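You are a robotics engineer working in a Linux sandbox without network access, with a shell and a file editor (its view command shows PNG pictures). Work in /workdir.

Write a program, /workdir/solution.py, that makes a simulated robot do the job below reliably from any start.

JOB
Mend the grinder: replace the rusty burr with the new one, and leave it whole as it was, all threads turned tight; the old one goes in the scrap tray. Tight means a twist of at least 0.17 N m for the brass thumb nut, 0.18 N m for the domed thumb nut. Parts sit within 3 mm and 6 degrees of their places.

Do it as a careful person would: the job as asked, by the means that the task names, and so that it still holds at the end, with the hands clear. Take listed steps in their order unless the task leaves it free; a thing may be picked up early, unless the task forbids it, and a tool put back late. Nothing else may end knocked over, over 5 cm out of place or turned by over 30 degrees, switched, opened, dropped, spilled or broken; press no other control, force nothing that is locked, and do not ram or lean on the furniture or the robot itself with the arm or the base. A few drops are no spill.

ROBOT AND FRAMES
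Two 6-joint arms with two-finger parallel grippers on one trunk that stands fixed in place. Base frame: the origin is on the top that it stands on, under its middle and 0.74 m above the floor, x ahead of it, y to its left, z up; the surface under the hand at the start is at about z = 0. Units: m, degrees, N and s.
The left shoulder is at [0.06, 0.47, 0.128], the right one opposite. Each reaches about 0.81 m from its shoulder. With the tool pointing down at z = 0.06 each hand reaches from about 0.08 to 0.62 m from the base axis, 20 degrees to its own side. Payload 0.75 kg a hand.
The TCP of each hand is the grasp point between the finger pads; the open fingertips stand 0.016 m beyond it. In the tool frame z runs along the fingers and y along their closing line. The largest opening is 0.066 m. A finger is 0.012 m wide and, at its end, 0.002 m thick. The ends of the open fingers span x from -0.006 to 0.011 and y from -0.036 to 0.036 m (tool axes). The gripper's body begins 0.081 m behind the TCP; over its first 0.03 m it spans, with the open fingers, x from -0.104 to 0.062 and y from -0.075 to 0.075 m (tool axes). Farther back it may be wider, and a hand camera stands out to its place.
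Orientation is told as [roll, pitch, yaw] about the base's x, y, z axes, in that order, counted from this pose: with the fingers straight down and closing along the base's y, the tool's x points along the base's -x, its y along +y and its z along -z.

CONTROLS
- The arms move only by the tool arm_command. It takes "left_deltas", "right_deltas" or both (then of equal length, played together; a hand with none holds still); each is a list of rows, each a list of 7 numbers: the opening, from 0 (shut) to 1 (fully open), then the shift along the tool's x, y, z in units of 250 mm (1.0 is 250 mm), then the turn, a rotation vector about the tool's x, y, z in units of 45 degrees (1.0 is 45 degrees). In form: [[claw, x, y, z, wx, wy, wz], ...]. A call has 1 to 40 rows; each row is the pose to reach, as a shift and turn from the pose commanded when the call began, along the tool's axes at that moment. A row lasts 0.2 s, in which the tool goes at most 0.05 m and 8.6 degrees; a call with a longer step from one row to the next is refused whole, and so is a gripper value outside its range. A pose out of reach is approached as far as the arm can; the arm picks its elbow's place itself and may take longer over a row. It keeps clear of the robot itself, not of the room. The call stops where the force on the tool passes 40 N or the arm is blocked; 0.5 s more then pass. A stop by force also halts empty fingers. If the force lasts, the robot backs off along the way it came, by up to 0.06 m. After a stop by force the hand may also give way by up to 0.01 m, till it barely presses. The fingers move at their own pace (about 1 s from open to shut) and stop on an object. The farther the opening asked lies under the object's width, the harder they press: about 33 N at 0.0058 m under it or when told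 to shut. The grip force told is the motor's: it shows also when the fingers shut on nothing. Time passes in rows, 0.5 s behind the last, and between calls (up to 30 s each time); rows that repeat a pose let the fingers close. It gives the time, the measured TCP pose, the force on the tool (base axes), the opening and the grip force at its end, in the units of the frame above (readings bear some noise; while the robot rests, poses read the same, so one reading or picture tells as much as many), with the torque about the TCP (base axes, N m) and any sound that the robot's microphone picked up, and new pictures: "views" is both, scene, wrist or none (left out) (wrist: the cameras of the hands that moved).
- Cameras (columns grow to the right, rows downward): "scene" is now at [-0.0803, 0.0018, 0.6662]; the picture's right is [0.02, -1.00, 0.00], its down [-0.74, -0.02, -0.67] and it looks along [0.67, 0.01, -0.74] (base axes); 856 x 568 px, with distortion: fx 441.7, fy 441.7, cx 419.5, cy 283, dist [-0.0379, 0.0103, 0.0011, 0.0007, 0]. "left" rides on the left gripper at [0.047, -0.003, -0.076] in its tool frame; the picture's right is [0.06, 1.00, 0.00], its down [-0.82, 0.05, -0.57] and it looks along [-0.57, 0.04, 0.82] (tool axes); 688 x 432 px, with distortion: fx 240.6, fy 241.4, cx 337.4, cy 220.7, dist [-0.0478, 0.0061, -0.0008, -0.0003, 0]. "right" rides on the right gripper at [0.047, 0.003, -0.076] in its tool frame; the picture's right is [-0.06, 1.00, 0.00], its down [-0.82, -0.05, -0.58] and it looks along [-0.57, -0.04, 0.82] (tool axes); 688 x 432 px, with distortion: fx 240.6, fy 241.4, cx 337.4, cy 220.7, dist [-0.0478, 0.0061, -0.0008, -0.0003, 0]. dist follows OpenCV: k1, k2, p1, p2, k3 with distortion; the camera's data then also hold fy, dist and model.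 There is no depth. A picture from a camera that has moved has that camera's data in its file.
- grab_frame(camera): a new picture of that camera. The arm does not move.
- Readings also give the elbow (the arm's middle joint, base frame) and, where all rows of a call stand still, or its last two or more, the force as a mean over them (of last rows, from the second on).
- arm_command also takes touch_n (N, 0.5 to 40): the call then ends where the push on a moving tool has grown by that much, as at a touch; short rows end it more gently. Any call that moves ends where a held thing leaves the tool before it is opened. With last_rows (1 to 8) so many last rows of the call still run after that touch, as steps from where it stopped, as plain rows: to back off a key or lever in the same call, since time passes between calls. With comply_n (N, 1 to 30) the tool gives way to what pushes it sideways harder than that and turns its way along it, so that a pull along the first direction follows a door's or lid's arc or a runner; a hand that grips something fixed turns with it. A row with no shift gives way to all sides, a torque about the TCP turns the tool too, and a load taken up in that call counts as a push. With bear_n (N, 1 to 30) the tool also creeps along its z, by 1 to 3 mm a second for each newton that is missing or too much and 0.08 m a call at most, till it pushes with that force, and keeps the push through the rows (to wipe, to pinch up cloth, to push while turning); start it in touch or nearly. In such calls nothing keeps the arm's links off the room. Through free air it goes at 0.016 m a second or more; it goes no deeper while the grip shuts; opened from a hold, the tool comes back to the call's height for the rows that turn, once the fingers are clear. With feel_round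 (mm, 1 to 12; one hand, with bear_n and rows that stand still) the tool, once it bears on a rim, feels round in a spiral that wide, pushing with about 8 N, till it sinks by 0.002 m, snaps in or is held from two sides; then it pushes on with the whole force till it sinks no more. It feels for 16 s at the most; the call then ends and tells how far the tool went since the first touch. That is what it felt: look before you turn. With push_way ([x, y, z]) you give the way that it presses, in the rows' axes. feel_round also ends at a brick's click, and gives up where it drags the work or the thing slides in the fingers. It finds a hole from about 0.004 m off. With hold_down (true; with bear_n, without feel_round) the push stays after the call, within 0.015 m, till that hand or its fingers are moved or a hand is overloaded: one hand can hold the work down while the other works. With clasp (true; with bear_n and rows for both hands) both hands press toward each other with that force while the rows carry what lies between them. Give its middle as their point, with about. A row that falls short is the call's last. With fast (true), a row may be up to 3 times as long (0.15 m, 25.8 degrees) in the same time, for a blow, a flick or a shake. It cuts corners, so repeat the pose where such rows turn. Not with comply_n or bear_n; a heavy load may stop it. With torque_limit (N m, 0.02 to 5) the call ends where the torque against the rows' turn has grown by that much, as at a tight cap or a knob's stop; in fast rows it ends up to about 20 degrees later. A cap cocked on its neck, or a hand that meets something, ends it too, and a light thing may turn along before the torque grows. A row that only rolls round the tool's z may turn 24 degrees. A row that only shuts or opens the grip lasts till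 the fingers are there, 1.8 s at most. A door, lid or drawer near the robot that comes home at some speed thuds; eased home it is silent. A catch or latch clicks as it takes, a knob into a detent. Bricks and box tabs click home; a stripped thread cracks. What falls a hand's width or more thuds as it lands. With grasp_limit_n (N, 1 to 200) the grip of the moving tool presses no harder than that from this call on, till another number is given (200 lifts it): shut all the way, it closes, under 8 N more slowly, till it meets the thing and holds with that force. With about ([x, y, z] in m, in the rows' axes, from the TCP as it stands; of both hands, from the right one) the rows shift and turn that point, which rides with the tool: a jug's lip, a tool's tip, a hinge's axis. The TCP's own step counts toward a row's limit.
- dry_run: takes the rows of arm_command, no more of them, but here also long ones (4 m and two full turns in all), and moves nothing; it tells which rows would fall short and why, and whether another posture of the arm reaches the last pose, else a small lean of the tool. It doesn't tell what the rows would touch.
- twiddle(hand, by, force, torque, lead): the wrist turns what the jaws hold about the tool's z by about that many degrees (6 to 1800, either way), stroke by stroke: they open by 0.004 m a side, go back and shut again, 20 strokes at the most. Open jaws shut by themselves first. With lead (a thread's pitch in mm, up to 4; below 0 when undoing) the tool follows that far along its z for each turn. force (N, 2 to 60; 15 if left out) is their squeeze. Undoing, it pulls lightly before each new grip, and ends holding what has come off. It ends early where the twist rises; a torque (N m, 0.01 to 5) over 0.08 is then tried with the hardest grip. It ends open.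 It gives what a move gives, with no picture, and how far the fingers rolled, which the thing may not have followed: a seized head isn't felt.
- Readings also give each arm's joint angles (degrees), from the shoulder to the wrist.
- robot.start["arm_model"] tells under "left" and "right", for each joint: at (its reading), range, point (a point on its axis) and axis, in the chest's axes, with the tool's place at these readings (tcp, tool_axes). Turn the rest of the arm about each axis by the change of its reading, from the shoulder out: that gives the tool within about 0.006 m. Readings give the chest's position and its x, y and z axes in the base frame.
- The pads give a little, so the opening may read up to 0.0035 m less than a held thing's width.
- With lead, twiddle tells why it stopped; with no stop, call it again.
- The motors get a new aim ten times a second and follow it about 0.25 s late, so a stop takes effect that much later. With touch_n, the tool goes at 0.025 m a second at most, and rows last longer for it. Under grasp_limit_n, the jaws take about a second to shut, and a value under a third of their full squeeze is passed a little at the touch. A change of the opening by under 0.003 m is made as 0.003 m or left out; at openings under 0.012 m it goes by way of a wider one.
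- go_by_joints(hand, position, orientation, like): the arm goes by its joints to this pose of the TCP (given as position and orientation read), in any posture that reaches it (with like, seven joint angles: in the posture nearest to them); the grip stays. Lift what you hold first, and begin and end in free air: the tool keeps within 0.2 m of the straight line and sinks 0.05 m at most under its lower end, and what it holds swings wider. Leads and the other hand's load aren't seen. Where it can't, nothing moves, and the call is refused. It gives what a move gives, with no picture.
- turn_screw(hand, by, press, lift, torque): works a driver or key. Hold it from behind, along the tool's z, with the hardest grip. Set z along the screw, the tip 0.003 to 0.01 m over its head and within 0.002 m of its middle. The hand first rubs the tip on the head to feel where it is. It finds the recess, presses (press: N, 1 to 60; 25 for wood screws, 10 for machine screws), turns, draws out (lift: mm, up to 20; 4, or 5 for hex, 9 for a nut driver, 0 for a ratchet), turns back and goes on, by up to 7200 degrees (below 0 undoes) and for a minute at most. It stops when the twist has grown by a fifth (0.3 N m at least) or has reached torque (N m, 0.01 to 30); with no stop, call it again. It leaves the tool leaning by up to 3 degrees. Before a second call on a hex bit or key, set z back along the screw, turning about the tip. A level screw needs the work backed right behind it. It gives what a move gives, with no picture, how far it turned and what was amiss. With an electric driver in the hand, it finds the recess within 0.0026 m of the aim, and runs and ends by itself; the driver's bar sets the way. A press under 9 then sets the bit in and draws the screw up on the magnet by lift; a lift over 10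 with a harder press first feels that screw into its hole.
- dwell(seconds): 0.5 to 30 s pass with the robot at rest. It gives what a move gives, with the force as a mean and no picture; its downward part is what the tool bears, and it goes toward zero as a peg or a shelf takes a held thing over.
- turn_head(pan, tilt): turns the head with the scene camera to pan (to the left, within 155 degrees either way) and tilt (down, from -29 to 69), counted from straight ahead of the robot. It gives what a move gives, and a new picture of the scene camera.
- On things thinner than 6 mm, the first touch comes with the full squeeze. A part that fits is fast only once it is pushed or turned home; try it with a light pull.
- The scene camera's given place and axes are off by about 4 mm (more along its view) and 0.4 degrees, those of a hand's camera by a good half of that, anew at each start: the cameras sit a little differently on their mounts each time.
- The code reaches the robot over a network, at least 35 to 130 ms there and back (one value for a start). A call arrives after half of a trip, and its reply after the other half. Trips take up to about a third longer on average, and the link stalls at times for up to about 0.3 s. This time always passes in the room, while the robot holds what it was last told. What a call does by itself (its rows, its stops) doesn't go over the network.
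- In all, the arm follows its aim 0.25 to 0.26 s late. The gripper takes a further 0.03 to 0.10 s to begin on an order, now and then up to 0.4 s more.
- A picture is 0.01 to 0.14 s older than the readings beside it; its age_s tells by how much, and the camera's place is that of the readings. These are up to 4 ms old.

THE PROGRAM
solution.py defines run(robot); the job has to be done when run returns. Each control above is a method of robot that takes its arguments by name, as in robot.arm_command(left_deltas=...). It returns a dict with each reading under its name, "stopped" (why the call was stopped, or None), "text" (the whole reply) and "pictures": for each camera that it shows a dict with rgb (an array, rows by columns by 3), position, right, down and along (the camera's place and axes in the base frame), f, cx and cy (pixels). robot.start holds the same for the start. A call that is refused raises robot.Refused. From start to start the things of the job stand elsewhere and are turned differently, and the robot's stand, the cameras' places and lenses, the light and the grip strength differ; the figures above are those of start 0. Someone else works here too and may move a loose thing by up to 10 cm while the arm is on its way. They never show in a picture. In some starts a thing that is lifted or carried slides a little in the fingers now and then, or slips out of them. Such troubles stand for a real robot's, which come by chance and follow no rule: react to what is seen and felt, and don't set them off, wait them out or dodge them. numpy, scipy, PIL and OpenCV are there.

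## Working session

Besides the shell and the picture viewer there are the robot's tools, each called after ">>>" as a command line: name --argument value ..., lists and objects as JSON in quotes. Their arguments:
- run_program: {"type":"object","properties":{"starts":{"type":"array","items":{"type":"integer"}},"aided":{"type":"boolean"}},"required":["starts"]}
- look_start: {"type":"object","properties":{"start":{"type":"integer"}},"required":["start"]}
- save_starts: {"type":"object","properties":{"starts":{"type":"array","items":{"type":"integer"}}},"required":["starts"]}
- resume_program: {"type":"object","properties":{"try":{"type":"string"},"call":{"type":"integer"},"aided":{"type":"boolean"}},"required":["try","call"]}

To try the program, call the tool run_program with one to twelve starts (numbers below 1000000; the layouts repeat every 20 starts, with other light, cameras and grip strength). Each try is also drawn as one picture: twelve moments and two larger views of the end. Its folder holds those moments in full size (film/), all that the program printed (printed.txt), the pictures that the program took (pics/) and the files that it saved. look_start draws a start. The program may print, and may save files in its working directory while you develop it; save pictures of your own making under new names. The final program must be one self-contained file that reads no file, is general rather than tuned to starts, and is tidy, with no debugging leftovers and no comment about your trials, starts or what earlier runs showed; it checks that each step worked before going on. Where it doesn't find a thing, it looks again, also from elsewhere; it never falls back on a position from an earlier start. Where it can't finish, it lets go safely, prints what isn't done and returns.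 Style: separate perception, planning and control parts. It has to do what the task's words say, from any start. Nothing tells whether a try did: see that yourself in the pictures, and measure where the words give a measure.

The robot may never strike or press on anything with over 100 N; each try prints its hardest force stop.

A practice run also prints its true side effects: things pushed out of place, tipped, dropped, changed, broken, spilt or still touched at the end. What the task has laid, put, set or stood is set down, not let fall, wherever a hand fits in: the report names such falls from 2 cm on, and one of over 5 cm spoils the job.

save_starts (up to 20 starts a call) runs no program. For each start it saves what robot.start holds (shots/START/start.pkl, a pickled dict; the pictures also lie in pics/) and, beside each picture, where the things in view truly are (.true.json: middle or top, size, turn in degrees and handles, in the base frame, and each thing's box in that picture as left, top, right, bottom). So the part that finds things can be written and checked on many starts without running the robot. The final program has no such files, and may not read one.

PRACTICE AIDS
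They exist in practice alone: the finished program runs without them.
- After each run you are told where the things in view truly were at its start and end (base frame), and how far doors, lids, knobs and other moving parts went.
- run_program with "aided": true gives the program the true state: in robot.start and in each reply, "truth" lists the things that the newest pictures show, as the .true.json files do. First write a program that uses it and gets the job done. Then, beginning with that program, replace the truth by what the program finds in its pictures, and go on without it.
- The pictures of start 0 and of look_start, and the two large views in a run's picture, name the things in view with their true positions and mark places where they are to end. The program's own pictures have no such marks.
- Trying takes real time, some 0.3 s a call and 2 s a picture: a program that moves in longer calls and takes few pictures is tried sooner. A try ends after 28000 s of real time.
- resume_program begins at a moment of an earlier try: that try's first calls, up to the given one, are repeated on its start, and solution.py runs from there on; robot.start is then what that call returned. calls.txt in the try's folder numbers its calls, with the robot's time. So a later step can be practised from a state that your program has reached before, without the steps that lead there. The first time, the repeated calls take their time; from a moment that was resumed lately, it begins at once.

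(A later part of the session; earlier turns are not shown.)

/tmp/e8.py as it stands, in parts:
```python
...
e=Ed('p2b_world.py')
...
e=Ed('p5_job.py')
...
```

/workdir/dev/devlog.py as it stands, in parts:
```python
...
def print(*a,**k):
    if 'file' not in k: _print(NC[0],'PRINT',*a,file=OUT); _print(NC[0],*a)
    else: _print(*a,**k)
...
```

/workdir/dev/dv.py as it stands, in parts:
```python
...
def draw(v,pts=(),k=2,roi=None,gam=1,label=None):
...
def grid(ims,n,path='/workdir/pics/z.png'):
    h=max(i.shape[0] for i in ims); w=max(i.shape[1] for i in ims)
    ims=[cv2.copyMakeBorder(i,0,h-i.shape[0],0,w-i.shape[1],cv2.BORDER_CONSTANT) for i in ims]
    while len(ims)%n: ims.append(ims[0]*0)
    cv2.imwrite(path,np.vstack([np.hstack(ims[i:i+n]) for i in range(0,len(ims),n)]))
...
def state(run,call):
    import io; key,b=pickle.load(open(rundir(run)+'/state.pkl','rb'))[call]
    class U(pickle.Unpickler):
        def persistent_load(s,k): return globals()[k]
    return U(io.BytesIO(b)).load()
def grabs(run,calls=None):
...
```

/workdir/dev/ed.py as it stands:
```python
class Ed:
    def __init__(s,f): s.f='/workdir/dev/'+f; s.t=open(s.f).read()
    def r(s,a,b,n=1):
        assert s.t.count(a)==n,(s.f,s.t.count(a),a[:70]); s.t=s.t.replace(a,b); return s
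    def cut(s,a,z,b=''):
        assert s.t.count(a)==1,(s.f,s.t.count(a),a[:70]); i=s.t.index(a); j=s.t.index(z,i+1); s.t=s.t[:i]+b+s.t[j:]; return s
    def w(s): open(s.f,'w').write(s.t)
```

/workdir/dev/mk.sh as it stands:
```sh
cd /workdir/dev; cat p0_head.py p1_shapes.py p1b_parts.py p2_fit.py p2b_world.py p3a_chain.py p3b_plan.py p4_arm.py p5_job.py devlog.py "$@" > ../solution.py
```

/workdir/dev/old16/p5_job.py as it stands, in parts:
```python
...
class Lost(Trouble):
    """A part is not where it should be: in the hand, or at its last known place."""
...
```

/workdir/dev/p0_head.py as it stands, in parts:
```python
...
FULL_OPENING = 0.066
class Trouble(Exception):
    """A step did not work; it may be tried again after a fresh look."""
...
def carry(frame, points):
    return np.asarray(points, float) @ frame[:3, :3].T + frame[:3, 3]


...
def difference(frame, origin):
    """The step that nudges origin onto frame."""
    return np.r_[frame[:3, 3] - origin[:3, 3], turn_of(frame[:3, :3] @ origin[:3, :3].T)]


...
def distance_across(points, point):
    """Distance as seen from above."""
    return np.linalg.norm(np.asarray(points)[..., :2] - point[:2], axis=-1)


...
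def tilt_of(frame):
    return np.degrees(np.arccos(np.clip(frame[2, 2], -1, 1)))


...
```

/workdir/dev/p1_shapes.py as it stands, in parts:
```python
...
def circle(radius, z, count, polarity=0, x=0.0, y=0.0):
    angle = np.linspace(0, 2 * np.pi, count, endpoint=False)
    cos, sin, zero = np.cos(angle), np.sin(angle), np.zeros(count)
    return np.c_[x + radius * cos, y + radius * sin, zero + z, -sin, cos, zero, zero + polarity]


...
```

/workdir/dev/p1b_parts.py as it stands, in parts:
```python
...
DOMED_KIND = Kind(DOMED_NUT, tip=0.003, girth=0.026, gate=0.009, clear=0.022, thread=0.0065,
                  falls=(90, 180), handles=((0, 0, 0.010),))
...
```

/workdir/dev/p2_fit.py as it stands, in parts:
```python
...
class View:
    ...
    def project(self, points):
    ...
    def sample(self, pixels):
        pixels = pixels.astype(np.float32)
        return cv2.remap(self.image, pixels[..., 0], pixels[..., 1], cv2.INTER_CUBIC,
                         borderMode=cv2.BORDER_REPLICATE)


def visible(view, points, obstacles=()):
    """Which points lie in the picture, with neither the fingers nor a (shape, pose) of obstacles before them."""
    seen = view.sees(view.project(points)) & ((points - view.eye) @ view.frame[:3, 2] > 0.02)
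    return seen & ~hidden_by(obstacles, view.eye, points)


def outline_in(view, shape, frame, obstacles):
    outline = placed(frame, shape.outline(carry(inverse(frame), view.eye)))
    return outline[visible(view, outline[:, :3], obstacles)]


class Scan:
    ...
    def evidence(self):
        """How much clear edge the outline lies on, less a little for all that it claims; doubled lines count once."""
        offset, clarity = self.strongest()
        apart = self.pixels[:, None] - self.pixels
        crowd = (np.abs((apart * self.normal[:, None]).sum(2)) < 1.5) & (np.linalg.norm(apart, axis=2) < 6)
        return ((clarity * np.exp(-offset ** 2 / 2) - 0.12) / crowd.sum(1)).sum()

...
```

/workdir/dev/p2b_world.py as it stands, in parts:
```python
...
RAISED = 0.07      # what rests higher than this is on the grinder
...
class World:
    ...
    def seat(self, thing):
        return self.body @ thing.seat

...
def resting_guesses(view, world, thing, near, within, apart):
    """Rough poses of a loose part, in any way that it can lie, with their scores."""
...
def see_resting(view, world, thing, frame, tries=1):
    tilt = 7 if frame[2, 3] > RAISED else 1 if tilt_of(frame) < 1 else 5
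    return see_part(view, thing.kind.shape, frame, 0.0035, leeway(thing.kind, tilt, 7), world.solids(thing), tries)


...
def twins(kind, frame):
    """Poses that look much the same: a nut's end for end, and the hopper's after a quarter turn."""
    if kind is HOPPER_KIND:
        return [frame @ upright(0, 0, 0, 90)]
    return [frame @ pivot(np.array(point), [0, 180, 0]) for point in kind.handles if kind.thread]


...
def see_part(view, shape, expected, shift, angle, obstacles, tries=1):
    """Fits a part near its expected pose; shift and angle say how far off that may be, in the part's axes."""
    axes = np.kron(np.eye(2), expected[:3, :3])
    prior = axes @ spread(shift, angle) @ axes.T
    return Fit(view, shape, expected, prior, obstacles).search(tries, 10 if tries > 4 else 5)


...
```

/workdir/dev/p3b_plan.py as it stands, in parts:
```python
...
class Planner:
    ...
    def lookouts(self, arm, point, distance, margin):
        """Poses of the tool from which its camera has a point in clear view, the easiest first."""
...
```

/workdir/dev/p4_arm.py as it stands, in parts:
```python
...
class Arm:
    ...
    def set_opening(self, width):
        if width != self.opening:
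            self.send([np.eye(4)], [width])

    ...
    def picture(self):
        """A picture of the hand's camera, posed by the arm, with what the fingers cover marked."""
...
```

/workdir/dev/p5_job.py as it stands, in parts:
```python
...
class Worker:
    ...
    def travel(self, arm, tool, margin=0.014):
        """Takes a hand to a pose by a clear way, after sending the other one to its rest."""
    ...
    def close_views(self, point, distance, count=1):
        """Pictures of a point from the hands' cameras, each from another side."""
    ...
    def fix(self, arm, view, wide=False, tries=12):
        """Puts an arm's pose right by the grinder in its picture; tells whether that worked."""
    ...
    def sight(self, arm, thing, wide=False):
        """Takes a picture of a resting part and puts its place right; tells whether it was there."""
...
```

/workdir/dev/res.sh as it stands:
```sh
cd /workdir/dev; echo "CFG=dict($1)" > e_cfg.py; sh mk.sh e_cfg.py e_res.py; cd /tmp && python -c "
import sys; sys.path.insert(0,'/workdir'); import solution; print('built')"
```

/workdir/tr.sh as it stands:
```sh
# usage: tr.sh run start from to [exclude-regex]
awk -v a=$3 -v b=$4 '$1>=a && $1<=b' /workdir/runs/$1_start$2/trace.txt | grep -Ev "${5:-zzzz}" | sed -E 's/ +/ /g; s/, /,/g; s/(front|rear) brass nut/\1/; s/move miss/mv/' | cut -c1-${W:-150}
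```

```bash
cd /workdir/dev; grep -E "FIND|BRING|TAKE|PRINT|recognise|on_seat|lowered" ../runs/031_start12/trace.txt | cut -c1-130; W=150 sh ../tr.sh 031 12 636 690 "fix|guess"
```

```text
428 FIND hopper ([300, 73, 155], 0, 7) t 824.0
431    on_seat hopper 0.66/141#1 [-0.3, 2.5, 11.4] TRUE d=[-2, 4, 0] tilt 3 yaw -86.0
431 BRING hopper aside t 827.7
431   TAKE hopper left lean 0 t 827.7
466    lowered 0.9 p [279.9, 341.6, 64.7] F [-2.8, 2.0, 6.1] Tz 0.0 w 20.2/33
470 FIND domed nut ([318, 87, 193], 1, 170) t 868.3
473    on_seat domed nut 0.21/19#1 None TRUE d=[-315, -87, -120] tilt 97 yaw 142.0 at [0.315, 0.087, 0.12]
475    on_seat domed nut 0.30/27#0 None TRUE d=[-315, -87, -120] tilt 97 yaw 142.0 at [0.315, 0.087, 0.12]
494    recognise domed nut None TRUE d=[-315, -87, -120] tilt 97 yaw 142.0 at [0.315, 0.087, 0.12]
515    recognise domed nut ([321, 100, 125], 97, 44) TRUE d=[-1, 6, 4] tilt 97 yaw 142.0
515 BRING domed nut aside t 1007.9
515   TAKE domed nut right lean 48 t 1007.9
535 PRINT Setback: the domed nut slipped out of the hand
537 FIND domed nut ([286, -94, 66], 11, 0) t 1052.3
544    recognise domed nut ([318, -121, 33], 177, -46) TRUE d=[-1, 3, 1] tilt 180 yaw 38.0
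544 BRING domed nut aside t 1066.0
544   TAKE domed nut right lean 48 t 1066.0
576    lowered 2.6 p [268.6, -84.2, 36.4] F [0.6, -1.9, 9.0] Tz 0.14 w 26.9/33
579 FIND domed nut ([269, -84, 15], 0, 120) t 1118.4
588    recognise domed nut None TRUE d=[-262, 87, -26] tilt 84 yaw -121.0 at [0.262, -0.087, 0.026]
604    recognise domed nut None TRUE d=[-262, 87, -26] tilt 84 yaw -121.0 at [0.262, -0.087, 0.026]
621    recognise domed nut None TRUE d=[-262, 87, -26] tilt 84 yaw -121.0 at [0.262, -0.087, 0.026]
625    recognise domed nut None TRUE d=[-262, 87, -26] tilt 84 yaw -121.0 at [0.262, -0.087, 0.026]
629    recognise domed nut None TRUE d=[-262, 87, -26] tilt 84 yaw -121.0 at [0.262, -0.087, 0.026]
629 FIND domed nut ([269, -84, 15], 0, 120) t 1295.0
639    recognise domed nut ([251, -80, 28], 97, 151) TRUE d=[-2, 3, 1] tilt 84 yaw -121.0
639 BRING domed nut aside t 1334.5
639   TAKE domed nut right lean 48 t 1334.5
648 PRINT Setback: the right arm stopped in row 4 (right hand): the arm was blocked (hand on something outside); the commanded pos
660 BRING domed nut aside t 1393.1
660   TAKE domed nut right lean 0 t 1393.1
667 PRINT Setback: the right arm stopped in row 5 (right hand): the force on the tool passed its limit at 47 N (the readings are f
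678 BRING domed nut aside t 1448.9
678   TAKE domed nut right lean 48 t 1448.9
689 PRINT Setback: the right arm stopped in row 4 (right hand): the arm was blocked (hand on something outside); the commanded pos
701 BRING domed nut aside t 1503.7
701   TAKE domed nut right lean 0 t 1503.7
707 PRINT Setback: the right arm stopped in row 5 (right hand): the force on the tool passed its limit at 45 N (the readings are f
718 BRING domed nut aside t 1558.7
718   TAKE domed nut right lean 48 t 1558.7
727 PRINT Setback: the right arm stopped in row 4 (right hand): the arm was blocked (hand on something outside); the commanded pos
739 BRING domed nut aside t 1611.8
739   TAKE domed nut right lean 0 t 1611.8
745 PRINT Setback: the right arm stopped in row 5 (right hand): the force on the tool passed its limit at 48 N (the readings are f
756 BRING domed nut aside t 1666.5
756   TAKE domed nut right lean 48 t 1666.5
766 PRINT Setback: the right arm stopped in row 4 (right hand): the arm was blocked (hand on something outside); the commanded pos
778 BRING domed nut aside t 1720.0
778   TAKE domed nut right lean 0 t 1720.0
808    lowered 2.8 p [262.7, -158.0, 34.6] F [-0.3, -1.2, 9.7] Tz 0.03 w 25.9/33
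811 FIND domed nut ([266, -156, 15], 0, -149) t 1768.5
818    recognise domed nut None TRUE d=[-309, 237, -22] tilt 0 yaw -54.0 at [0.309, -0.237, 0.022]
824    recognise domed nut ([309, -235, 15], 0, 0) TRUE d=[0, 2, 3] tilt 0 yaw -54.0
824 BRING domed nut aside t 1807.4
824   TAKE domed nut right lean 0 t 1807.4
849    lowered 1.2 p [259.0, -160.2, 31.1] F [-2.8, -3.2, 16.1] Tz -0.01 w 25.3/33
853 BRING rusty burr tray t 1842.8
853   TAKE rusty burr right lean 20 t 1842.8
885    lowered 1.5 p [273.2, -365.7, 48.6] F [-0.4, -2.1, 7.6] Tz -0.06 w 21.8/33
889 BRING new burr seat t 1884.8
889   TAKE new burr left lean 0 t 1884.8
903 PRINT Setback: the new burr slipped out of the hand
903 PRINT done 0 9
903 PRINT cpu 272
638 travel right miss [0.4,-0.3,1.9] q [60.0,18.0,98.0,3.0,64.0,125.0] p [262.3,-97.0,62.4] F [0.7,1.8,2.0] Tz -0.03 w 65.9/0
639 recognise domed nut ([251,-80,28],97,151) TRUE d=[-2,3,1] tilt 84 yaw -121.0
639 BRING domed nut aside t 1334.5
639 TAKE domed nut right lean 48 t 1334.5
642 travel right miss [-0.6,0.9,1.0] q [41.0,28.0,92.0,48.0,83.0,-120.0] p [266.1,-87.1,79.2] F [0.6,0.6,1.4] Tz -0.02 w 36.8/0
643 sight domed nut True 0.82/75#64 [254.0,-80.4,28.5] tl 98 TRUE d=[1,2,1] tilt 84 yaw -121.0
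645 mv [0.3,-0.2,0.6] p [269.5,-89.1,58.3] F [1.6,0.9,1.8] Tz 0.1 w 36.8/0
646 sight domed nut True 0.80/72#0 [270.8,-89.9,26.6] tl 87 TRUE d=[0,2,1] tilt 84 yaw -121.0
647 >> stops so far: 1,the hardest at 43 N | stopped in row 12 (right hand): the force on the tool passed its limit at 43 N (the readings are from aft
648 >> the right wrist leant on something,up to 24 N | stops so far: 2,the hardest at 43 N | stopped in row 4 (right hand): the arm was blocked (hand 
648 PRINT Setback: the right arm stopped in row 4 (right hand): the arm was blocked (hand on something outside); the commanded pose is now the measure
648 WITHDRAW
649 >> the right wrist leant on something,up to 8 N | stops so far: 2,the hardest at 43 N
649 mv [-0.9,-0.4,-4.6] p [295.0,-99.0,120.5] F [4.6,3.6,-3.9] Tz -0.09 w 36.8/0
650 >> stops so far: 2,the hardest at 43 N
651 >> stops so far: 2,the hardest at 43 N
651 travel right miss [-2.3,2.7,1.3] q [-1.0,-30.0,106.0,3.0,103.0,4.0] p [257.8,-467.3,291.3] F [3.4,0.6,4.2] Tz 0.06 w 36.8/0
652 take_in True ([295,70,12],0,6) ([351,62,12],0,0)
653 >> stops so far: 2,the hardest at 43 N
653 travel right miss [0.8,-1.1,-8.1] q [66.0,27.0,49.0,-0.0,90.0,12.0] p [270.1,18.0,244.4] F [-3.1,-7.4,-4.2] Tz -0.03 w 36.8/0
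654 >> stops so far: 2,the hardest at 43 N
657 >> stops so far: 2,the hardest at 43 N
657 travel right miss [1.8,-1.2,-0.8] q [-3.0,-29.0,106.0,4.0,103.0,3.0] p [261.9,-471.2,289.2] F [3.6,1.1,1.9] Tz -0.04 w 65.9/0
658 >> stops so far: 2,the hardest at 43 N
658 travel left miss [2.5,0.1,-9.0] q [59.0,18.0,60.0,1.0,99.0,2.0] p [289.1,90.9,253.4] F [-3.6,5.3,-4.1] Tz 0.01 w 65.9/0
660 survey [-7.3,-0.7,0.0] ([297,70,12],0,7) [[-0.5,0.7,-0.6,-0.6,3.4,-3.4],[1.7,0.8,-1.0,-3.0,0.3,-3.7]]
660 BRING domed nut aside t 1393.1
660 TAKE domed nut right lean 0 t 1393.1
661 >> stops so far: 2,the hardest at 43 N
661 travel left miss [-2.1,-0.8,-0.5] q [-0.0,-30.0,106.0,2.0,100.0,3.0] p [257.6,469.3,289.5] F [3.6,0.6,1.9] Tz -0.01 w 65.9/0
662 >> stops so far: 2,the hardest at 43 N
663 >> stops so far: 2,the hardest at 43 N
663 travel right miss [-0.0,-2.4,-5.1] q [60.0,19.0,93.0,3.0,69.0,-83.0] p [262.1,-87.3,77.1] F [-1.7,-4.7,-0.1] Tz -0.03 w 36.8/0
664 sight domed nut False 0.59/61#1 [270.8,-89.9,26.6] tl 87 TRUE d=[0,2,1] tilt 84 yaw -121.0
665 sight domed nut True 0.60/62#1 [251.4,-80.2,26.6] tl 94 TRUE d=[-2,2,0] tilt 84 yaw -121.0
666 >> stops so far: 3,the hardest at 45 N | stopped in row 20 (right hand): the force on the tool passed its limit at 45 N (the readings are from aft
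667 >> stops so far: 4,the hardest at 47 N | stopped in row 5 (right hand): the force on the tool passed its limit at 47 N (the readings are from afte
667 PRINT Setback: the right arm stopped in row 5 (right hand): the force on the tool passed its limit at 47 N (the readings are from after the stop);
667 WITHDRAW
668 >> stops so far: 4,the hardest at 47 N
668 mv [0.4,-1.8,-7.4] p [226.8,-60.1,159.4] F [0.1,6.2,-2.9] Tz 0.04 w 36.8/0
669 >> stops so far: 4,the hardest at 47 N
669 travel right miss [0.9,-2.6,-0.6] q [-4.0,-29.0,106.0,4.0,103.0,2.0] p [261.0,-472.5,289.4] F [3.4,0.3,3.4] Tz -0.01 w 36.8/0
670 take_in True ([294,73,12],0,4) ([353,62,12],0,0)
671 >> stops so far: 4,the hardest at 47 N
671 travel right miss [1.2,-1.4,-5.3] q [66.0,28.0,47.0,1.0,91.0,11.0] p [269.2,20.8,247.1] F [-3.5,-8.1,-3.7] Tz -0.01 w 36.8/0
672 >> stops so far: 4,the hardest at 47 N
675 >> stops so far: 4,the hardest at 47 N
675 travel right miss [-0.7,-0.2,-0.2] q [-3.0,-30.0,106.0,4.0,103.0,3.0] p [259.4,-470.2,289.8] F [3.6,-0.4,2.1] Tz -0.02 w 65.9/0
676 >> stops so far: 4,the hardest at 47 N
676 travel left miss [0.5,-0.4,-3.3] q [60.0,17.0,61.0,0.0,99.0,3.0] p [283.7,93.1,259.2] F [-2.8,5.5,-3.0] Tz 0.01 w 65.9/0
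678 survey [-8.1,-1.1,0.0] ([293,73,12],0,4) [[-0.4,0.7,-0.7,-0.7,3.4,-3.4],[1.8,0.8,-1.1,-3.0,0.4,-3.6]]
678 BRING domed nut aside t 1448.9
678 TAKE domed nut right lean 48 t 1448.9
679 >> stops so far: 4,the hardest at 47 N
679 travel left miss [0.7,-0.0,-0.6] q [-0.0,-29.0,106.0,1.0,100.0,3.0] p [260.4,470.0,289.4] F [2.7,-0.7,1.2] Tz -0.04 w 65.9/0
680 >> stops so far: 4,the hardest at 47 N
681 >> stops so far: 4,the hardest at 47 N
681 travel right miss [-0.6,-2.0,-4.2] q [41.0,29.0,92.0,47.0,82.0,-120.0] p [266.0,-90.6,73.4] F [-4.1,-3.8,0.3] Tz 0.11 w 36.8/0
682 sight domed nut True 0.79/71#0 [252.1,-81.0,27.9] tl 98 TRUE d=[-1,1,1] tilt 84 yaw -121.0
683 >> stops so far: 4,the hardest at 47 N
684 >> stops so far: 4,the hardest at 47 N
685 >> stops so far: 4,the hardest at 47 N
686 >> stops so far: 4,the hardest at 47 N
686 mv [0.1,0.2,3.5] p [267.6,-89.6,60.3] F [1.0,0.6,0.7] Tz 0.14 w 36.8/0
687 sight domed nut True 0.79/71#0 [268.6,-90.3,25.9] tl 86 TRUE d=[-2,2,1] tilt 84 yaw -121.0
688 >> stops so far: 5,the hardest at 47 N | stopped in row 12 (right hand): the force on the tool passed its limit at 46 N (the readings are from aft
689 >> the right wrist leant on something,up to 25 N | stops so far: 6,the hardest at 47 N | stopped in row 4 (right hand): the arm was blocked (hand 
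689 PRINT Setback: the right arm stopped in row 4 (right hand): the arm was blocked (hand on something outside); the commanded pose is now the measure
689 WITHDRAW
690 >> the right wrist leant on something,up to 9 N | stops so far: 6,the hardest at 47 N
690 mv [-0.2,-0.0,-5.8] p [291.7,-100.2,119.5] F [4.9,3.5,-4.1] Tz -0.07 w 36.8/0
```

View /workdir/runs/031_start12/film.png

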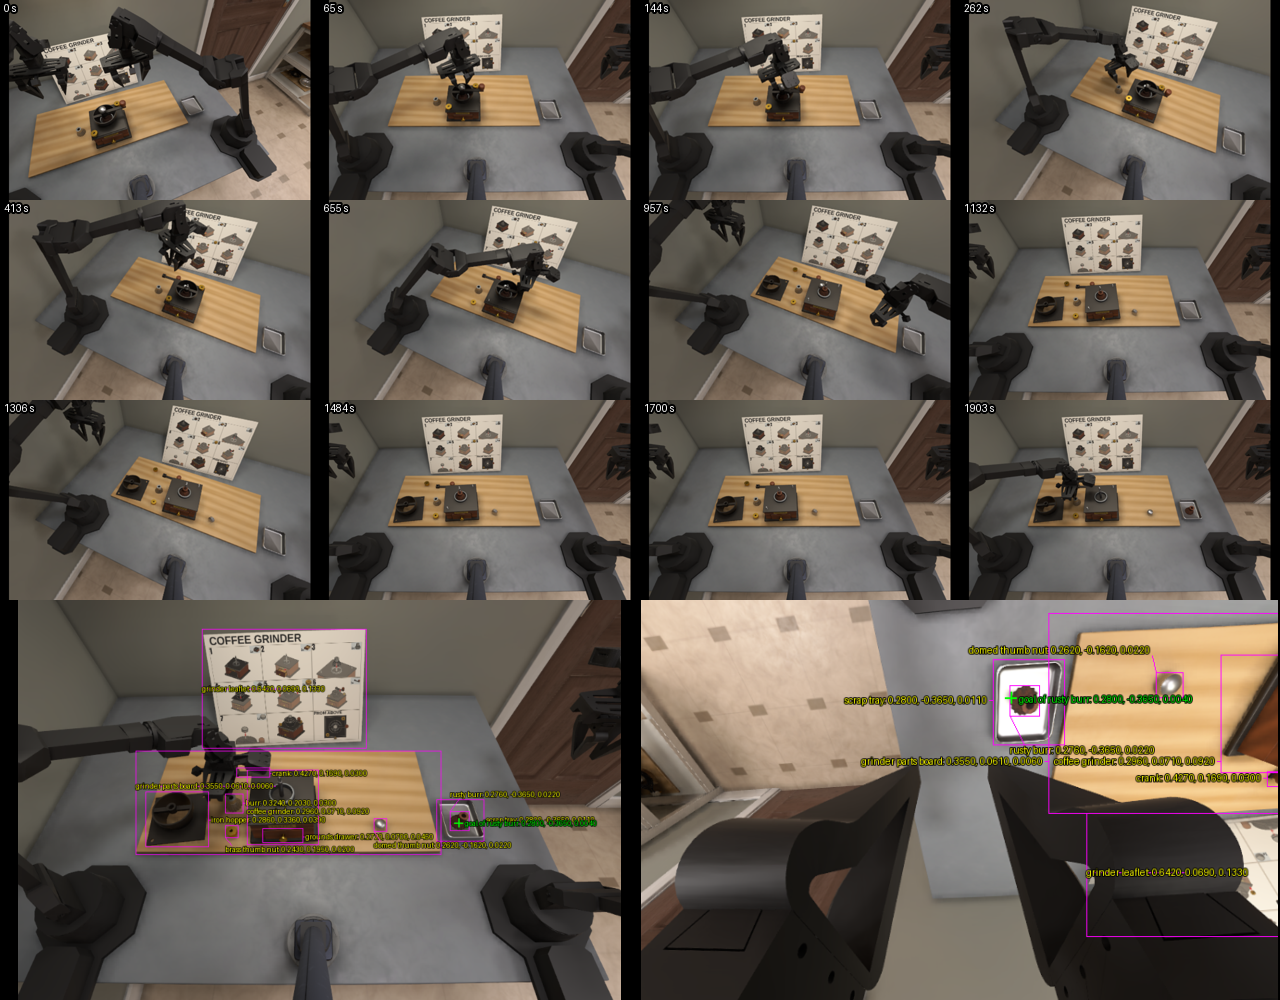

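```bash
cd /workdir/dev; export OMP_NUM_THREADS=1 OPENBLAS_NUM_THREADS=1; W=190 sh ../tr.sh 031 12 579 640 "fix|travel|mv"; cat > t58.py <<'E'
from dv import *
run=(31,12); V=grabs(run,range(579,690)); p=np.array([.261,-.085,.026]); ims=[]
for v in V:
    u=v.project(p)
    if visible(v,p[None])[0] and np.linalg.norm(v.eye-p)<.3:
        r=int(240*.03/np.linalg.norm(v.eye-p)); x,y=int(u[0]),int(u[1]); 
        if x-r<0 or y-r<0: continue
        im=cv2.resize(v.rgb[y-r:y+r,x-r:x+r,::-1],(240,240),interpolation=cv2.INTER_CUBIC); cv2.putText(im,str(v.i),(3,15),0,.5,(0,0,255),1); ims.append(im)
grid(ims[:15],5)
E
python t58.py
```

```text
579 mv [-0.4,0.4,-4.3] p [268.3,-83.9,67.2] F [0.8,0.9,-2.8] Tz -0.06 w 36.8/0
579 FIND domed nut ([269,-84,15],0,120) t 1118.4
582 guesses domed nut [('0.78 0.48/43',([257,-90,10],0,0)),('0.75 0.59/51',([281,61,123],94,-101)),('0.72 0.44/40',([305,50,120],88,-117))] TRUE d=[-5,-3,-6] tilt 84 yaw -121.0
584 guesses domed nut [('0.87 0.67/61',([259,-85,12],0,0)),('0.75 0.57/56',([550,152,0],0,0)),('0.73 0.53/39',([269,357,25],89,-100))] TRUE d=[-3,2,-4] tilt 84 yaw -121.0
588 recognise domed nut None TRUE d=[-262,87,-26] tilt 84 yaw -121.0 at [0.262,-0.087,0.026]
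590 guesses domed nut [('0.84 0.67/62',([257,-86,13],0,0)),('0.74 0.58/39',([268,354,25],88,-101)),('0.72 0.53/53',([555,153,14],91,-159))] TRUE d=[-5,1,-3] tilt 84 yaw -121.0
591 guesses domed nut [('0.88 0.66/60',([257,-84,13],0,0)),('0.75 0.57/43',([275,357,25],88,-118)),('0.72 0.46/46',([552,163,12],91,-158))] TRUE d=[-5,3,-3] tilt 84 yaw -121.0
593 guesses domed nut [('0.78 0.60/40',([552,183,15],86,160)),('0.67 0.36/37',([551,163,12],89,-161)),('0.65 0.42/62',([550,131,13],86,101))] TRUE d=[280,273,-11] tilt 84 yaw -121.0 at [0.26
595 guesses domed nut [('0.74 0.52/53',([554,218,13],90,-180)),('0.73 0.51/74',([542,283,14],85,-96)),('0.57 0.46/66',([526,284,13],85,-96))] TRUE d=[282,305,-13] tilt 84 yaw -121.0 at [0.26
597 guesses domed nut [('0.77 0.67/24',([297,320,27],93,-180)),('0.67 0.59/86',([190,94,28],84,2)),('0.64 0.50/73',([185,156,23],82,0))] TRUE d=[25,407,0] tilt 84 yaw -121.0 at [0.262,-0.087
599 guesses domed nut [('0.93 0.82/45',([249,-36,25],90,-166)),('0.76 0.71/29',([244,-31,32],87,-177)),('0.62 0.49/41',([283,70,119],93,154))] TRUE d=[-23,48,-1] tilt 84 yaw -121.0 at [0.262
604 recognise domed nut None TRUE d=[-262,87,-26] tilt 84 yaw -121.0 at [0.262,-0.087,0.026]
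606 guesses domed nut [('0.72 0.46/67',([261,-86,33],175,117)),('0.64 0.59/38',([222,-7,27],92,-163)),('0.59 0.47/60',([193,-92,15],86,180))] TRUE d=[-2,0,-3] tilt 84 yaw -121.0
608 guesses domed nut [('0.57 0.43/44',([556,-70,13],90,-161)),('0.55 0.46/59',([382,11,25],85,-1)),('0.53 0.45/53',([379,46,27],84,4))] TRUE d=[284,13,-13] tilt 84 yaw -121.0 at [0.262,-0.0
610 guesses domed nut [('0.61 0.54/37',([241,-303,12],93,-83)),('0.60 0.50/54',([321,-322,15],87,87)),('0.58 0.43/44',([498,-292,25],95,179))] TRUE d=[-20,-226,-14] tilt 84 yaw -121.0 at [0.
613 guesses domed nut [('0.66 0.44/32',([282,343,27],91,179)),('0.65 0.48/70',([184,390,24],92,1)),('0.64 0.50/70',([184,364,28],92,1))] TRUE d=[10,430,1] tilt 84 yaw -121.0 at [0.262,-0.087
615 guesses domed nut [('0.73 0.50/37',([274,-81,27],88,160)),('0.68 0.63/44',([268,142,26],89,97)),('0.67 0.61/36',([197,69,25],92,0))] TRUE d=[3,9,1] tilt 84 yaw -121.0
617 guesses domed nut [('0.74 0.48/40',([275,-79,26],86,179)),('0.66 0.53/44',([216,119,25],88,-173)),('0.62 0.44/52',([295,42,124],90,99))] TRUE d=[3,8,1] tilt 84 yaw -121.0
619 guesses domed nut [('0.66 0.54/43',([375,52,27],89,9)),('0.66 0.40/42',([252,-78,26],93,-20)),('0.65 0.54/45',([377,38,27],88,7))] TRUE d=[122,141,1] tilt 84 yaw -121.0 at [0.262,-0.087,
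621 recognise domed nut None TRUE d=[-262,87,-26] tilt 84 yaw -121.0 at [0.262,-0.087,0.026]
625 recognise domed nut None TRUE d=[-262,87,-26] tilt 84 yaw -121.0 at [0.262,-0.087,0.026]
629 recognise domed nut None TRUE d=[-262,87,-26] tilt 84 yaw -121.0 at [0.262,-0.087,0.026]
629 FIND domed nut ([269,-84,15],0,120) t 1295.0
632 guesses domed nut [('0.72 0.64/63',([411,59,35],90,-43)),('0.67 0.54/49',([258,-87,12],0,0)),('0.66 0.53/55',([297,45,108],14,0))] TRUE d=[157,139,9] tilt 84 yaw -121.0 at [0.262,-0.087,
634 guesses domed nut [('0.91 0.70/64',([259,-85,12],0,0)),('0.76 0.57/57',([548,162,1],0,0)),('0.69 0.50/50',([558,219,13],92,-157))] TRUE d=[-3,2,-4] tilt 84 yaw -121.0
639 recognise domed nut ([251,-80,28],97,151) TRUE d=[-2,3,1] tilt 84 yaw -121.0
639 BRING domed nut aside t 1334.5
639 TAKE domed nut right lean 48 t 1334.5
```

View /workdir/pics/z.png

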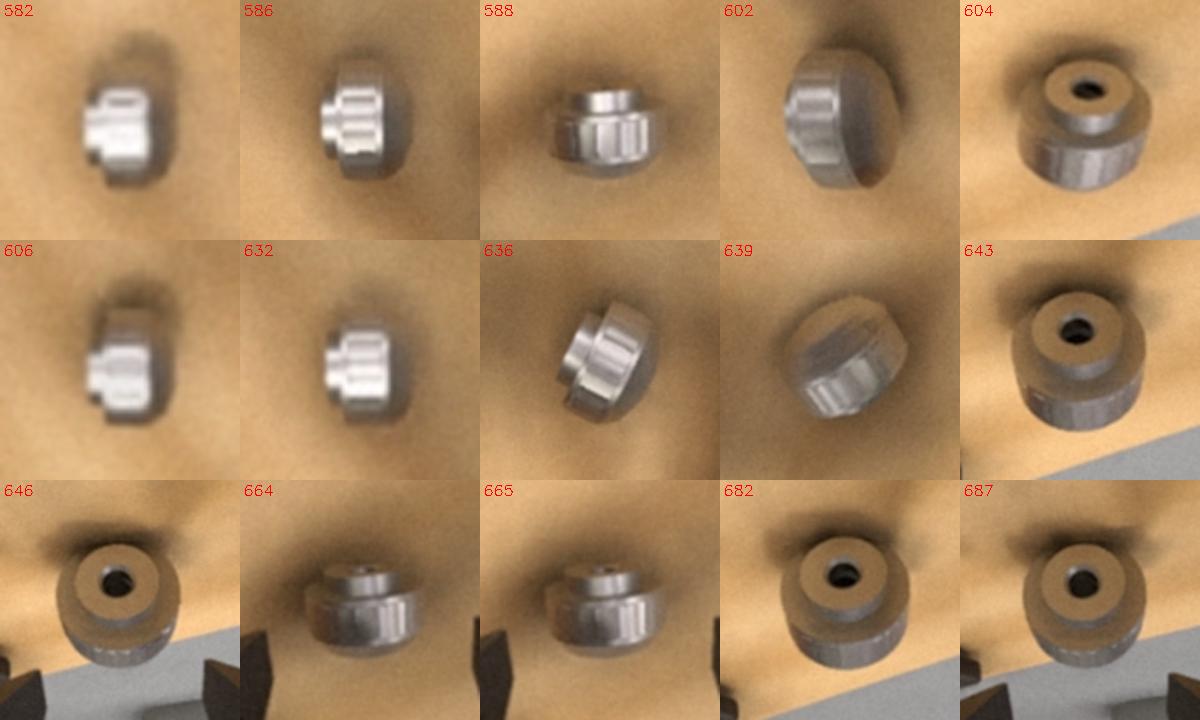

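```bash
cd /workdir/dev; export OMP_NUM_THREADS=1 OPENBLAS_NUM_THREADS=1; cat > t59.py <<'E'
from dv import *
run=(31,12); V=grabs(run,[586,588,602,604,636,639,643,646,664,682]); w=state(run,660); W=w.world; th=W.dome; F0=th.frame; ims=[];ims2=[]
for v in V:
    out=[]
    for k,F in enumerate([F0,twins(th.kind,F0)[0]]):
        m=see_part(v,th.kind.shape,F,.002,[4,4,.01],[],10); e=evidence(v,W,th,m.frame); out.append('%.2f/%d cl %.2f ev %.1f tl %.0f'%(m.share,m.count,m.clarity,e,tilt_of(m.frame)))
        p=carry(F0,[0,0,.01]);u=v.project(p); r=int(240*.022/np.linalg.norm(v.eye-p)); kk=120/r
        (ims2 if k else ims).append(draw(v,[outline_in(v,th.kind.shape,m.frame,[])],k=kk,roi=(u[0]-r,u[1]-r,u[0]+r,u[1]+r)))
    print(v.i,out)
grid(ims[:5]+ims2[:5]+ims[5:]+ims2[5:],5)
E
python t59.py
```

```text
586 ['0.56/58 cl 0.44 ev 4.1 tl 79', '0.44/61 cl 0.51 ev 2.7 tl 92']
588 ['0.36/46 cl 0.36 ev 2.3 tl 87', '0.53/55 cl 0.43 ev 2.9 tl 95']
602 ['0.57/58 cl 0.46 ev 4.6 tl 80', '0.52/67 cl 0.44 ev 4.7 tl 96']
604 ['0.65/87 cl 0.56 ev 6.7 tl 85', '0.68/67 cl 0.55 ev 4.0 tl 93']
636 ['0.55/71 cl 0.48 ev 3.9 tl 85', '0.57/59 cl 0.45 ev 4.2 tl 96']
639 ['0.58/58 cl 0.40 ev 3.5 tl 79', '0.47/60 cl 0.38 ev 4.2 tl 95']
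643 ['0.65/94 cl 0.58 ev 11.1 tl 85', '0.79/72 cl 0.61 ev 9.5 tl 97']
646 ['0.71/101 cl 0.58 ev 12.9 tl 87', '0.78/70 cl 0.58 ev 7.8 tl 96']
664 ['0.46/59 cl 0.34 ev 3.7 tl 84', '0.67/70 cl 0.39 ev 2.9 tl 94']
682 ['0.62/89 cl 0.61 ev 12.2 tl 84', '0.79/71 cl 0.63 ev 10.0 tl 98']
```

View /workdir/pics/z.png

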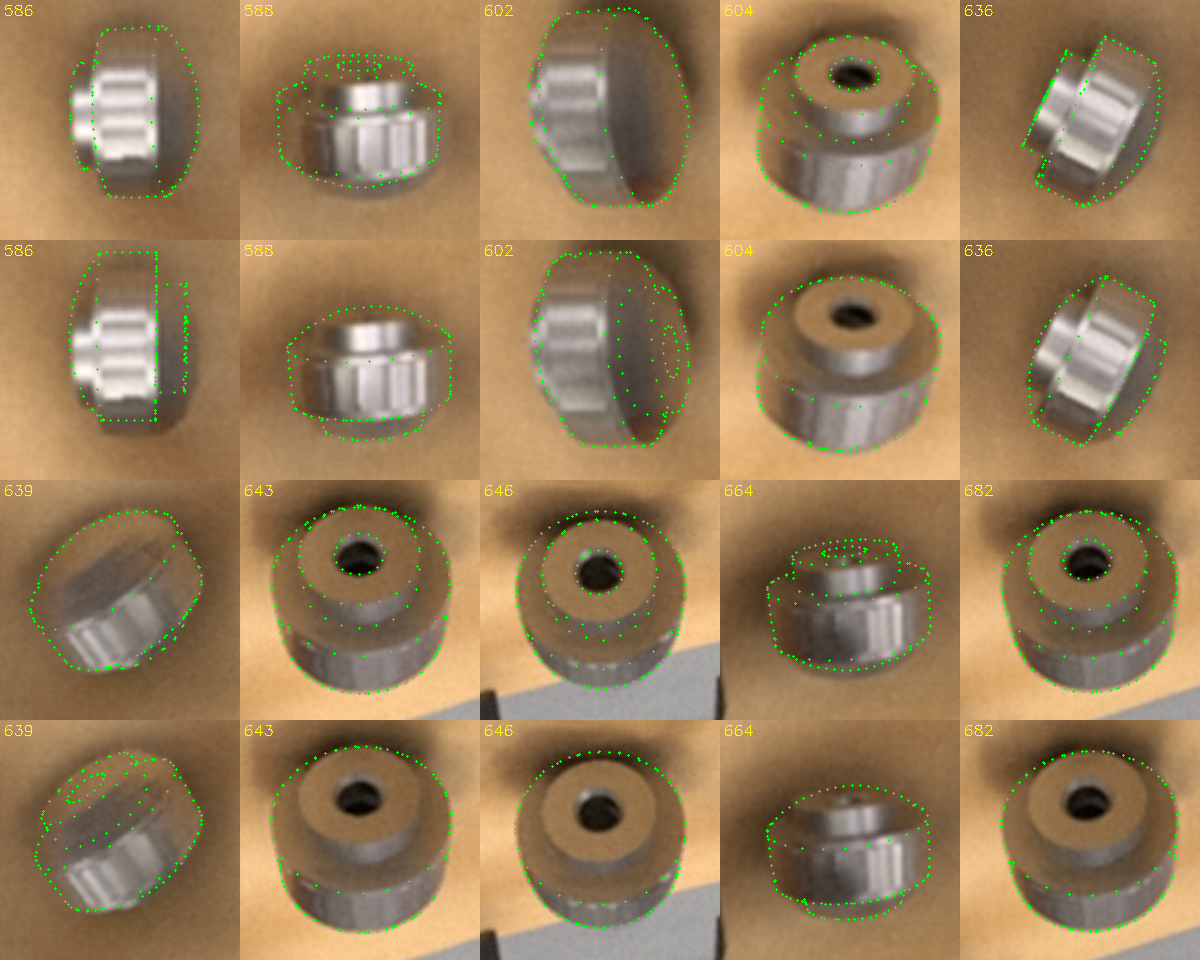

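```bash
cd /workdir/dev; export OMP_NUM_THREADS=1 OPENBLAS_NUM_THREADS=1; python - <<'E'
from ed import Ed
Ed('p2b_world.py').r('''def recognise(views''','''def bore_evidence(view, kind, frame):
    """What speaks for or against a pose that shows the domed nut's bore, which is dark in its shiny face."""
    ray = view.eye - frame[:3, 3]
    facing = -frame[:3, 2] @ ray / np.linalg.norm(ray) - 0.2
    if kind is not DOMED_KIND or facing < 0 or not visible(view, frame[None, :3, 3])[0]:
        return 0.0
    rings = carry(frame, [circle(radius, 0, 12)[:, :3] for radius in (0.001, 0.0063)])
    bore, face = view.sample(view.project(rings)).mean((1, 2))
    return 15 * facing * np.clip(0.7 - bore / max(face, 1), -0.3, 0.4)


def recognise(views''').r('''            best, most = (match.frame, sum(proofs)) if sum(proofs) > most else (best, most)
''','''            proof = sum(proofs) + sum(bore_evidence(view, thing.kind, each.frame) for view, each in zip(views, matches))
            best, most = (match.frame, proof) if proof > most else (best, most)
''').w()
Ed('p5_job.py').r('''                proofs = [evidence(view, self.world, thing, each.frame) for each in (match, rival)]
                match = rival if proofs[1] > 1.2 * proofs[0] + 0.5 else match
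''','''                proofs = [evidence(view, self.world, thing, each.frame) + bore_evidence(view, kind, each.frame)
                          for each in (match, rival)]
                if rival.share > least and proofs[1] > 1.2 * max(proofs[0], 1) + 1.2:
                    thing.frame = rival.frame
                    raise Lost(f"the {thing.name} lies another way round than it seemed")
''').r('''        fallen = thing.fallen
        if not (self.sight(arm, thing, wide) or self.sight(arm, thing, wide=True)) or thing.fallen != fallen:
''','''        if not (self.sight(arm, thing, wide) or self.sight(arm, thing, wide=True)):
''').w()
E
sed -i "s/e=evidence(v,W,th,m.frame);/e=evidence(v,W,th,m.frame)+bore_evidence(v,th.kind,m.frame);/" t59.py; python t59.py
cat > t60.py <<'E'
from dv import *
run=(31,12); V={v.i:v for v in grabs(run,[586,588,602,604,636,639,643,646,664,682])}; w=state(run,579); W=w.world; th=W.dome; p=np.array([.26,-.085,.024])
for pair in ((586,588),(602,604),(636,639),(586,604),(588,602),(664,643)):
    views=[V[i] for i in pair]; rows=[]
    guesses=[g for v in views for g in resting_guesses(v,W,th,p,.035,25)]
    for score,g in guesses+[(0,t) for _,f in guesses for t in twins(th.kind,f)]:
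        ms=[see_resting(v,W,th,g,5) for v in views]; pr=[evidence(v,W,th,m.frame) for v,m in zip(views,ms)]; m=ms[np.argmax(pr)]
        b=sum(bore_evidence(v,th.kind,e.frame) for v,e in zip(views,ms))
        rows.append((round(sum(pr)+b,1),round(sum(pr),1),round(20*(1.1-score-.5*m.share),1),round(m.share,2),m.frame[:3,2].round(1).tolist()))
    rows.sort(reverse=True); print(pair); [print('  ',*r) for r in rows[:5]]
E
python t60.py
```

```text
586 ['0.56/58 cl 0.44 ev 4.1 tl 79', '0.44/61 cl 0.51 ev 2.7 tl 92']
588 ['0.36/46 cl 0.36 ev 2.3 tl 87', '0.53/55 cl 0.43 ev 2.9 tl 95']
602 ['0.57/58 cl 0.46 ev 4.6 tl 80', '0.52/67 cl 0.44 ev 4.2 tl 96']
604 ['0.65/87 cl 0.56 ev 9.0 tl 85', '0.68/67 cl 0.55 ev 4.0 tl 93']
636 ['0.55/71 cl 0.48 ev 3.9 tl 85', '0.57/59 cl 0.45 ev 4.2 tl 96']
639 ['0.58/58 cl 0.40 ev 3.5 tl 79', '0.47/60 cl 0.38 ev 3.8 tl 95']
643 ['0.65/94 cl 0.58 ev 14.2 tl 85', '0.79/72 cl 0.61 ev 9.5 tl 97']
646 ['0.71/101 cl 0.58 ev 16.9 tl 87', '0.78/70 cl 0.58 ev 7.8 tl 96']
664 ['0.46/59 cl 0.34 ev 3.7 tl 84', '0.67/70 cl 0.39 ev 2.9 tl 94']
682 ['0.62/89 cl 0.61 ev 15.5 tl 84', '0.79/71 cl 0.63 ev 10.0 tl 98']
(586, 588)
   6.9 6.9 9.5 0.39 [0.9, -0.4, -0.2]
   5.3 5.9 16.4 0.56 [-0.9, 0.4, 0.2]
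   5.3 5.5 10.1 0.46 [0.5, 0.8, 0.0]
   5.1 5.1 17.7 0.43 [0.8, -0.5, -0.0]
   4.9 4.9 9.0 0.49 [0.8, -0.5, -0.0]
(602, 604)
   13.7 11.4 15.3 0.67 [-0.9, 0.5, 0.1]
   12.3 9.3 15.5 0.65 [-0.9, 0.4, -0.0]
   11.7 8.6 6.2 0.63 [-0.9, 0.4, -0.0]
   11.7 8.6 4.3 0.63 [-0.9, 0.4, -0.0]
   8.9 9.3 10.5 0.5 [0.9, -0.5, -0.1]
(636, 639)
   8.4 8.8 16.6 0.54 [0.9, -0.5, -0.1]
   8.0 8.0 16.6 0.54 [-0.9, 0.5, 0.1]
   7.9 7.9 7.0 0.53 [-0.9, 0.5, 0.1]
   7.8 7.8 7.3 0.56 [-0.9, 0.5, 0.1]
   7.2 7.2 16.2 0.58 [-0.8, 0.5, 0.2]
(586, 604)
   12.3 9.3 4.3 0.63 [-0.9, 0.4, -0.0]
   11.9 8.8 15.5 0.65 [-0.9, 0.4, -0.0]
   11.1 8.7 6.8 0.67 [-0.9, 0.5, 0.1]
   11.0 8.7 15.3 0.67 [-0.9, 0.5, 0.1]
   8.0 8.0 18.1 0.39 [0.9, -0.4, -0.2]
(588, 602)
   7.6 8.1 10.5 0.5 [0.9, -0.5, -0.1]
   6.7 7.1 17.1 0.49 [0.8, -0.5, -0.1]
   6.5 6.7 17.0 0.5 [-0.8, 0.5, 0.2]
   6.3 6.8 8.9 0.53 [-0.8, 0.5, 0.2]
   5.7 6.4 16.2 0.58 [-0.9, 0.4, 0.2]
(664, 643)
   16.3 13.6 15.6 0.64 [-0.9, 0.5, 0.1]
   16.3 13.6 15.6 0.64 [-0.9, 0.5, 0.1]
   15.8 12.9 7.0 0.64 [-0.9, 0.5, 0.1]
   14.6 12.5 3.8 0.61 [-0.9, 0.5, 0.1]
   12.2 12.2 14.1 0.79 [0.9, -0.5, -0.1]
```

```bash
cd /workdir/dev; export OMP_NUM_THREADS=1 OPENBLAS_NUM_THREADS=1; python - <<'E'
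from ed import Ed
Ed('p0_head.py').r("from itertools import chain, product","from itertools import chain, islice, product").w()
Ed('p3b_plan.py').r('''    def lookouts(self, arm, point, distance, margin):
        """Poses of the tool from which its camera has a point in clear view, the easiest first."""
''','''    def lookouts(self, arm, point, distance, margin, slant=0):
        """Poses of the tool from which its camera has a point in clear view; first the easy ones that lean by slant."""
''').r("options.append((lean + 100 * (stretch - 1)","options.append((abs(lean - slant) + 100 * (stretch - 1)").w()
e=Ed('p5_job.py')
e.r('''    def close_views(self, point, distance, count=1):
        """Pictures of a point from the hands' cameras, each from another side."""
        taken = []
        for arm in sorted(self.arms, key=lambda arm: distance_across(point, arm.chain.shoulder)):
            for tool in self.planner.lookouts(arm, point, distance, 0.02) if len(taken) < count else []:
                if len(taken) < count and all(np.linalg.norm(difference(tool, other)[3:]) > 70 for other in taken):
                    taken.append(tool)
                    self.travel(arm, tool)
                    arm.set_opening(FULL_OPENING)
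                    view = arm.picture()
                    if point[2] > RAISED and not self.fix(arm, view, wide=True):
                        raise Trouble("the grinder is not where it was")
                    yield view
''','''    def close_views(self, point, distance, slants=(0,)):
        """Pictures of a point from the hands' cameras, each from another side and at about the given slant."""
        arms, taken = sorted(self.arms, key=lambda arm: distance_across(point, arm.chain.shoulder)), []
        for slant in slants:
            options = ((arm, tool) for arm in arms for tool in self.planner.lookouts(arm, point, distance, 0.02, slant)
                       if all(np.linalg.norm(difference(tool, other)[3:]) > 70 for other in taken))
            for arm, tool in islice(options, 1):
                taken.append(tool)
                self.travel(arm, tool)
                arm.set_opening(FULL_OPENING)
                view = arm.picture()
                if point[2] > RAISED and not self.fix(arm, view, wide=True):
                    raise Trouble("the grinder is not where it was")
                yield view
''').r("views = self.close_views(point, 0.24 / zoom, 3 if point[2] > RAISED else 1)","views = self.close_views(point, 0.24 / zoom, (0, 0, 0) if point[2] > RAISED else (0,))")
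e.r("for view in self.close_views(carry(world.seat(thing), middle), 0.18, 2):","for view in self.close_views(carry(world.seat(thing), middle), 0.18, (0, 0)):")
e.r("0.14 / zoom + thing.kind.shape.radius, 2))","0.14 / zoom + thing.kind.shape.radius, (0, 30)))")
e.r("thing.kind.shape.middle), 0.18, 2)","thing.kind.shape.middle), 0.18, (0, 0))").w()
E
grep -n "close_views" p*.py | cut -c1-140; sh res.sh "run='025_start15',call=75,key=('domed nut','aside'),drops=[.1,.07,.05,.03,.02,.06,.04,.01],bad=4"
```

```text
p5_job.py:85:    def close_views(self, point, distance, slants=(0,)):
p5_job.py:185:            yield from ((view, point, 0.2) for view in self.close_views(point, 0.27 / zoom))
p5_job.py:188:            views = self.close_views(point, 0.24 / zoom, (0, 0, 0) if point[2] > RAISED else (0,))
p5_job.py:207:            for view in self.close_views(carry(world.seat(thing), middle), 0.18, (0, 0)):
p5_job.py:216:                views = list(self.close_views(point, 0.14 / zoom + thing.kind.shape.radius, (0, 30)))
p5_job.py:441:        views = self.close_views(carry(world.seat(thing), thing.kind.shape.middle), 0.18, (0, 0))
built
```

>>> resume_program --try "025_start15" --call 75 --aided true

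```text
start 15: the program ran to its end; ended at 1423 s after 665 calls; force stops 0; side effects: cm top nut is still touched; picture: runs/032_start15/film.png
truly, at the start (base frame, m): grounds drawer middle [0.271, 0.06, 0.045], turned -90.0 degrees; burr middle [0.281, -0.087, 0.03], turned -71.0 degrees; iron hopper middle [0.295, 0.06, 0.124], turned -90.0 degrees; crank middle [0.295, 0.017, 0.169], turned -90.0 degrees; brass thumb nut middle [0.238, 0.117, 0.109], turned -90.0 degrees; brass thumb nut middle [0.352, 0.003, 0.109], turned -90.0 degrees; domed thumb nut middle [0.295, 0.06, 0.173], turned -90.0 degrees; rusty burr middle [0.295, 0.06, 0.115], turned -90.0 degrees; scrap top [0.28, -0.365, 0.004], turned -90.0 degrees; coffee grinder middle [0.295, 0.06, 0.092], turned -90.0 degrees; grinder parts board middle [0.355, 0.06, 0.006], turned -90.0 degrees; scrap tray middle [0.28, -0.365, 0.011], turned -90.0 degrees; grinder leaflet middle [0.646, 0.017, 0.133], turned -88.0 degrees
truly, at the end (base frame, m): grounds drawer middle [0.269, 0.058, 0.045], turned -93.0 degrees; burr middle [0.281, -0.087, 0.03], turned -71.0 degrees; iron hopper middle [0.3, 0.24, 0.039], turned -92.0 degrees; crank middle [0.422, 0.216, 0.03], turned -89.0 degrees; brass thumb nut middle [0.242, 0.379, 0.02], turned -63.0 degrees; brass thumb nut middle [0.259, -0.176, 0.02], turned 163.0 degrees; domed thumb nut middle [0.416, 0.374, 0.045], turned 169.0 degrees; rusty burr middle [0.292, 0.057, 0.115], turned -93.0 degrees; scrap top [0.28, -0.365, 0.004], turned -90.0 degrees; scrap tray middle [0.28, -0.365, 0.011], turned -90.0 degrees; grinder parts board middle [0.355, 0.06, 0.006], turned -90.0 degrees; coffee grinder middle [0.293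, 0.056, 0.092], turned -93.0 degrees; grinder leaflet middle [0.648, 0.017, 0.133], turned -88.0 degrees
391 Setback: the hopper slipped out of the hand
492 DROP domed nut 0.1 [0.45, 0.29, 0.21]
494 Setback: the domed nut slipped out of the hand
529 DROP domed nut 0.07 [0.42, 0.34, 0.13]
531 Setback: the domed nut slipped out of the hand
568 DROP domed nut 0.05 [0.38, 0.32, 0.13]
570 Setback: the domed nut slipped out of the hand
599 DROP domed nut 0.03 [0.37, 0.37, 0.17]
601 Setback: the domed nut slipped out of the hand
630 DROP domed nut 0.02 [0.41, 0.39, 0.14]
632 Setback: the domed nut slipped out of the hand
658 DROP domed nut 0.06 [0.36, 0.35, 0.07]
660 Setback: the domed nut slipped out of the hand
685 DROP domed nut 0.04 [0.38, 0.36, 0.06]
687 Setback: the domed nut slipped out of the hand
713 DROP domed nut 0.01 [0.41, 0.38, 0.07]
715 Setback: the domed nut slipped out of the hand
740 done 8 1
740 cpu 296
```

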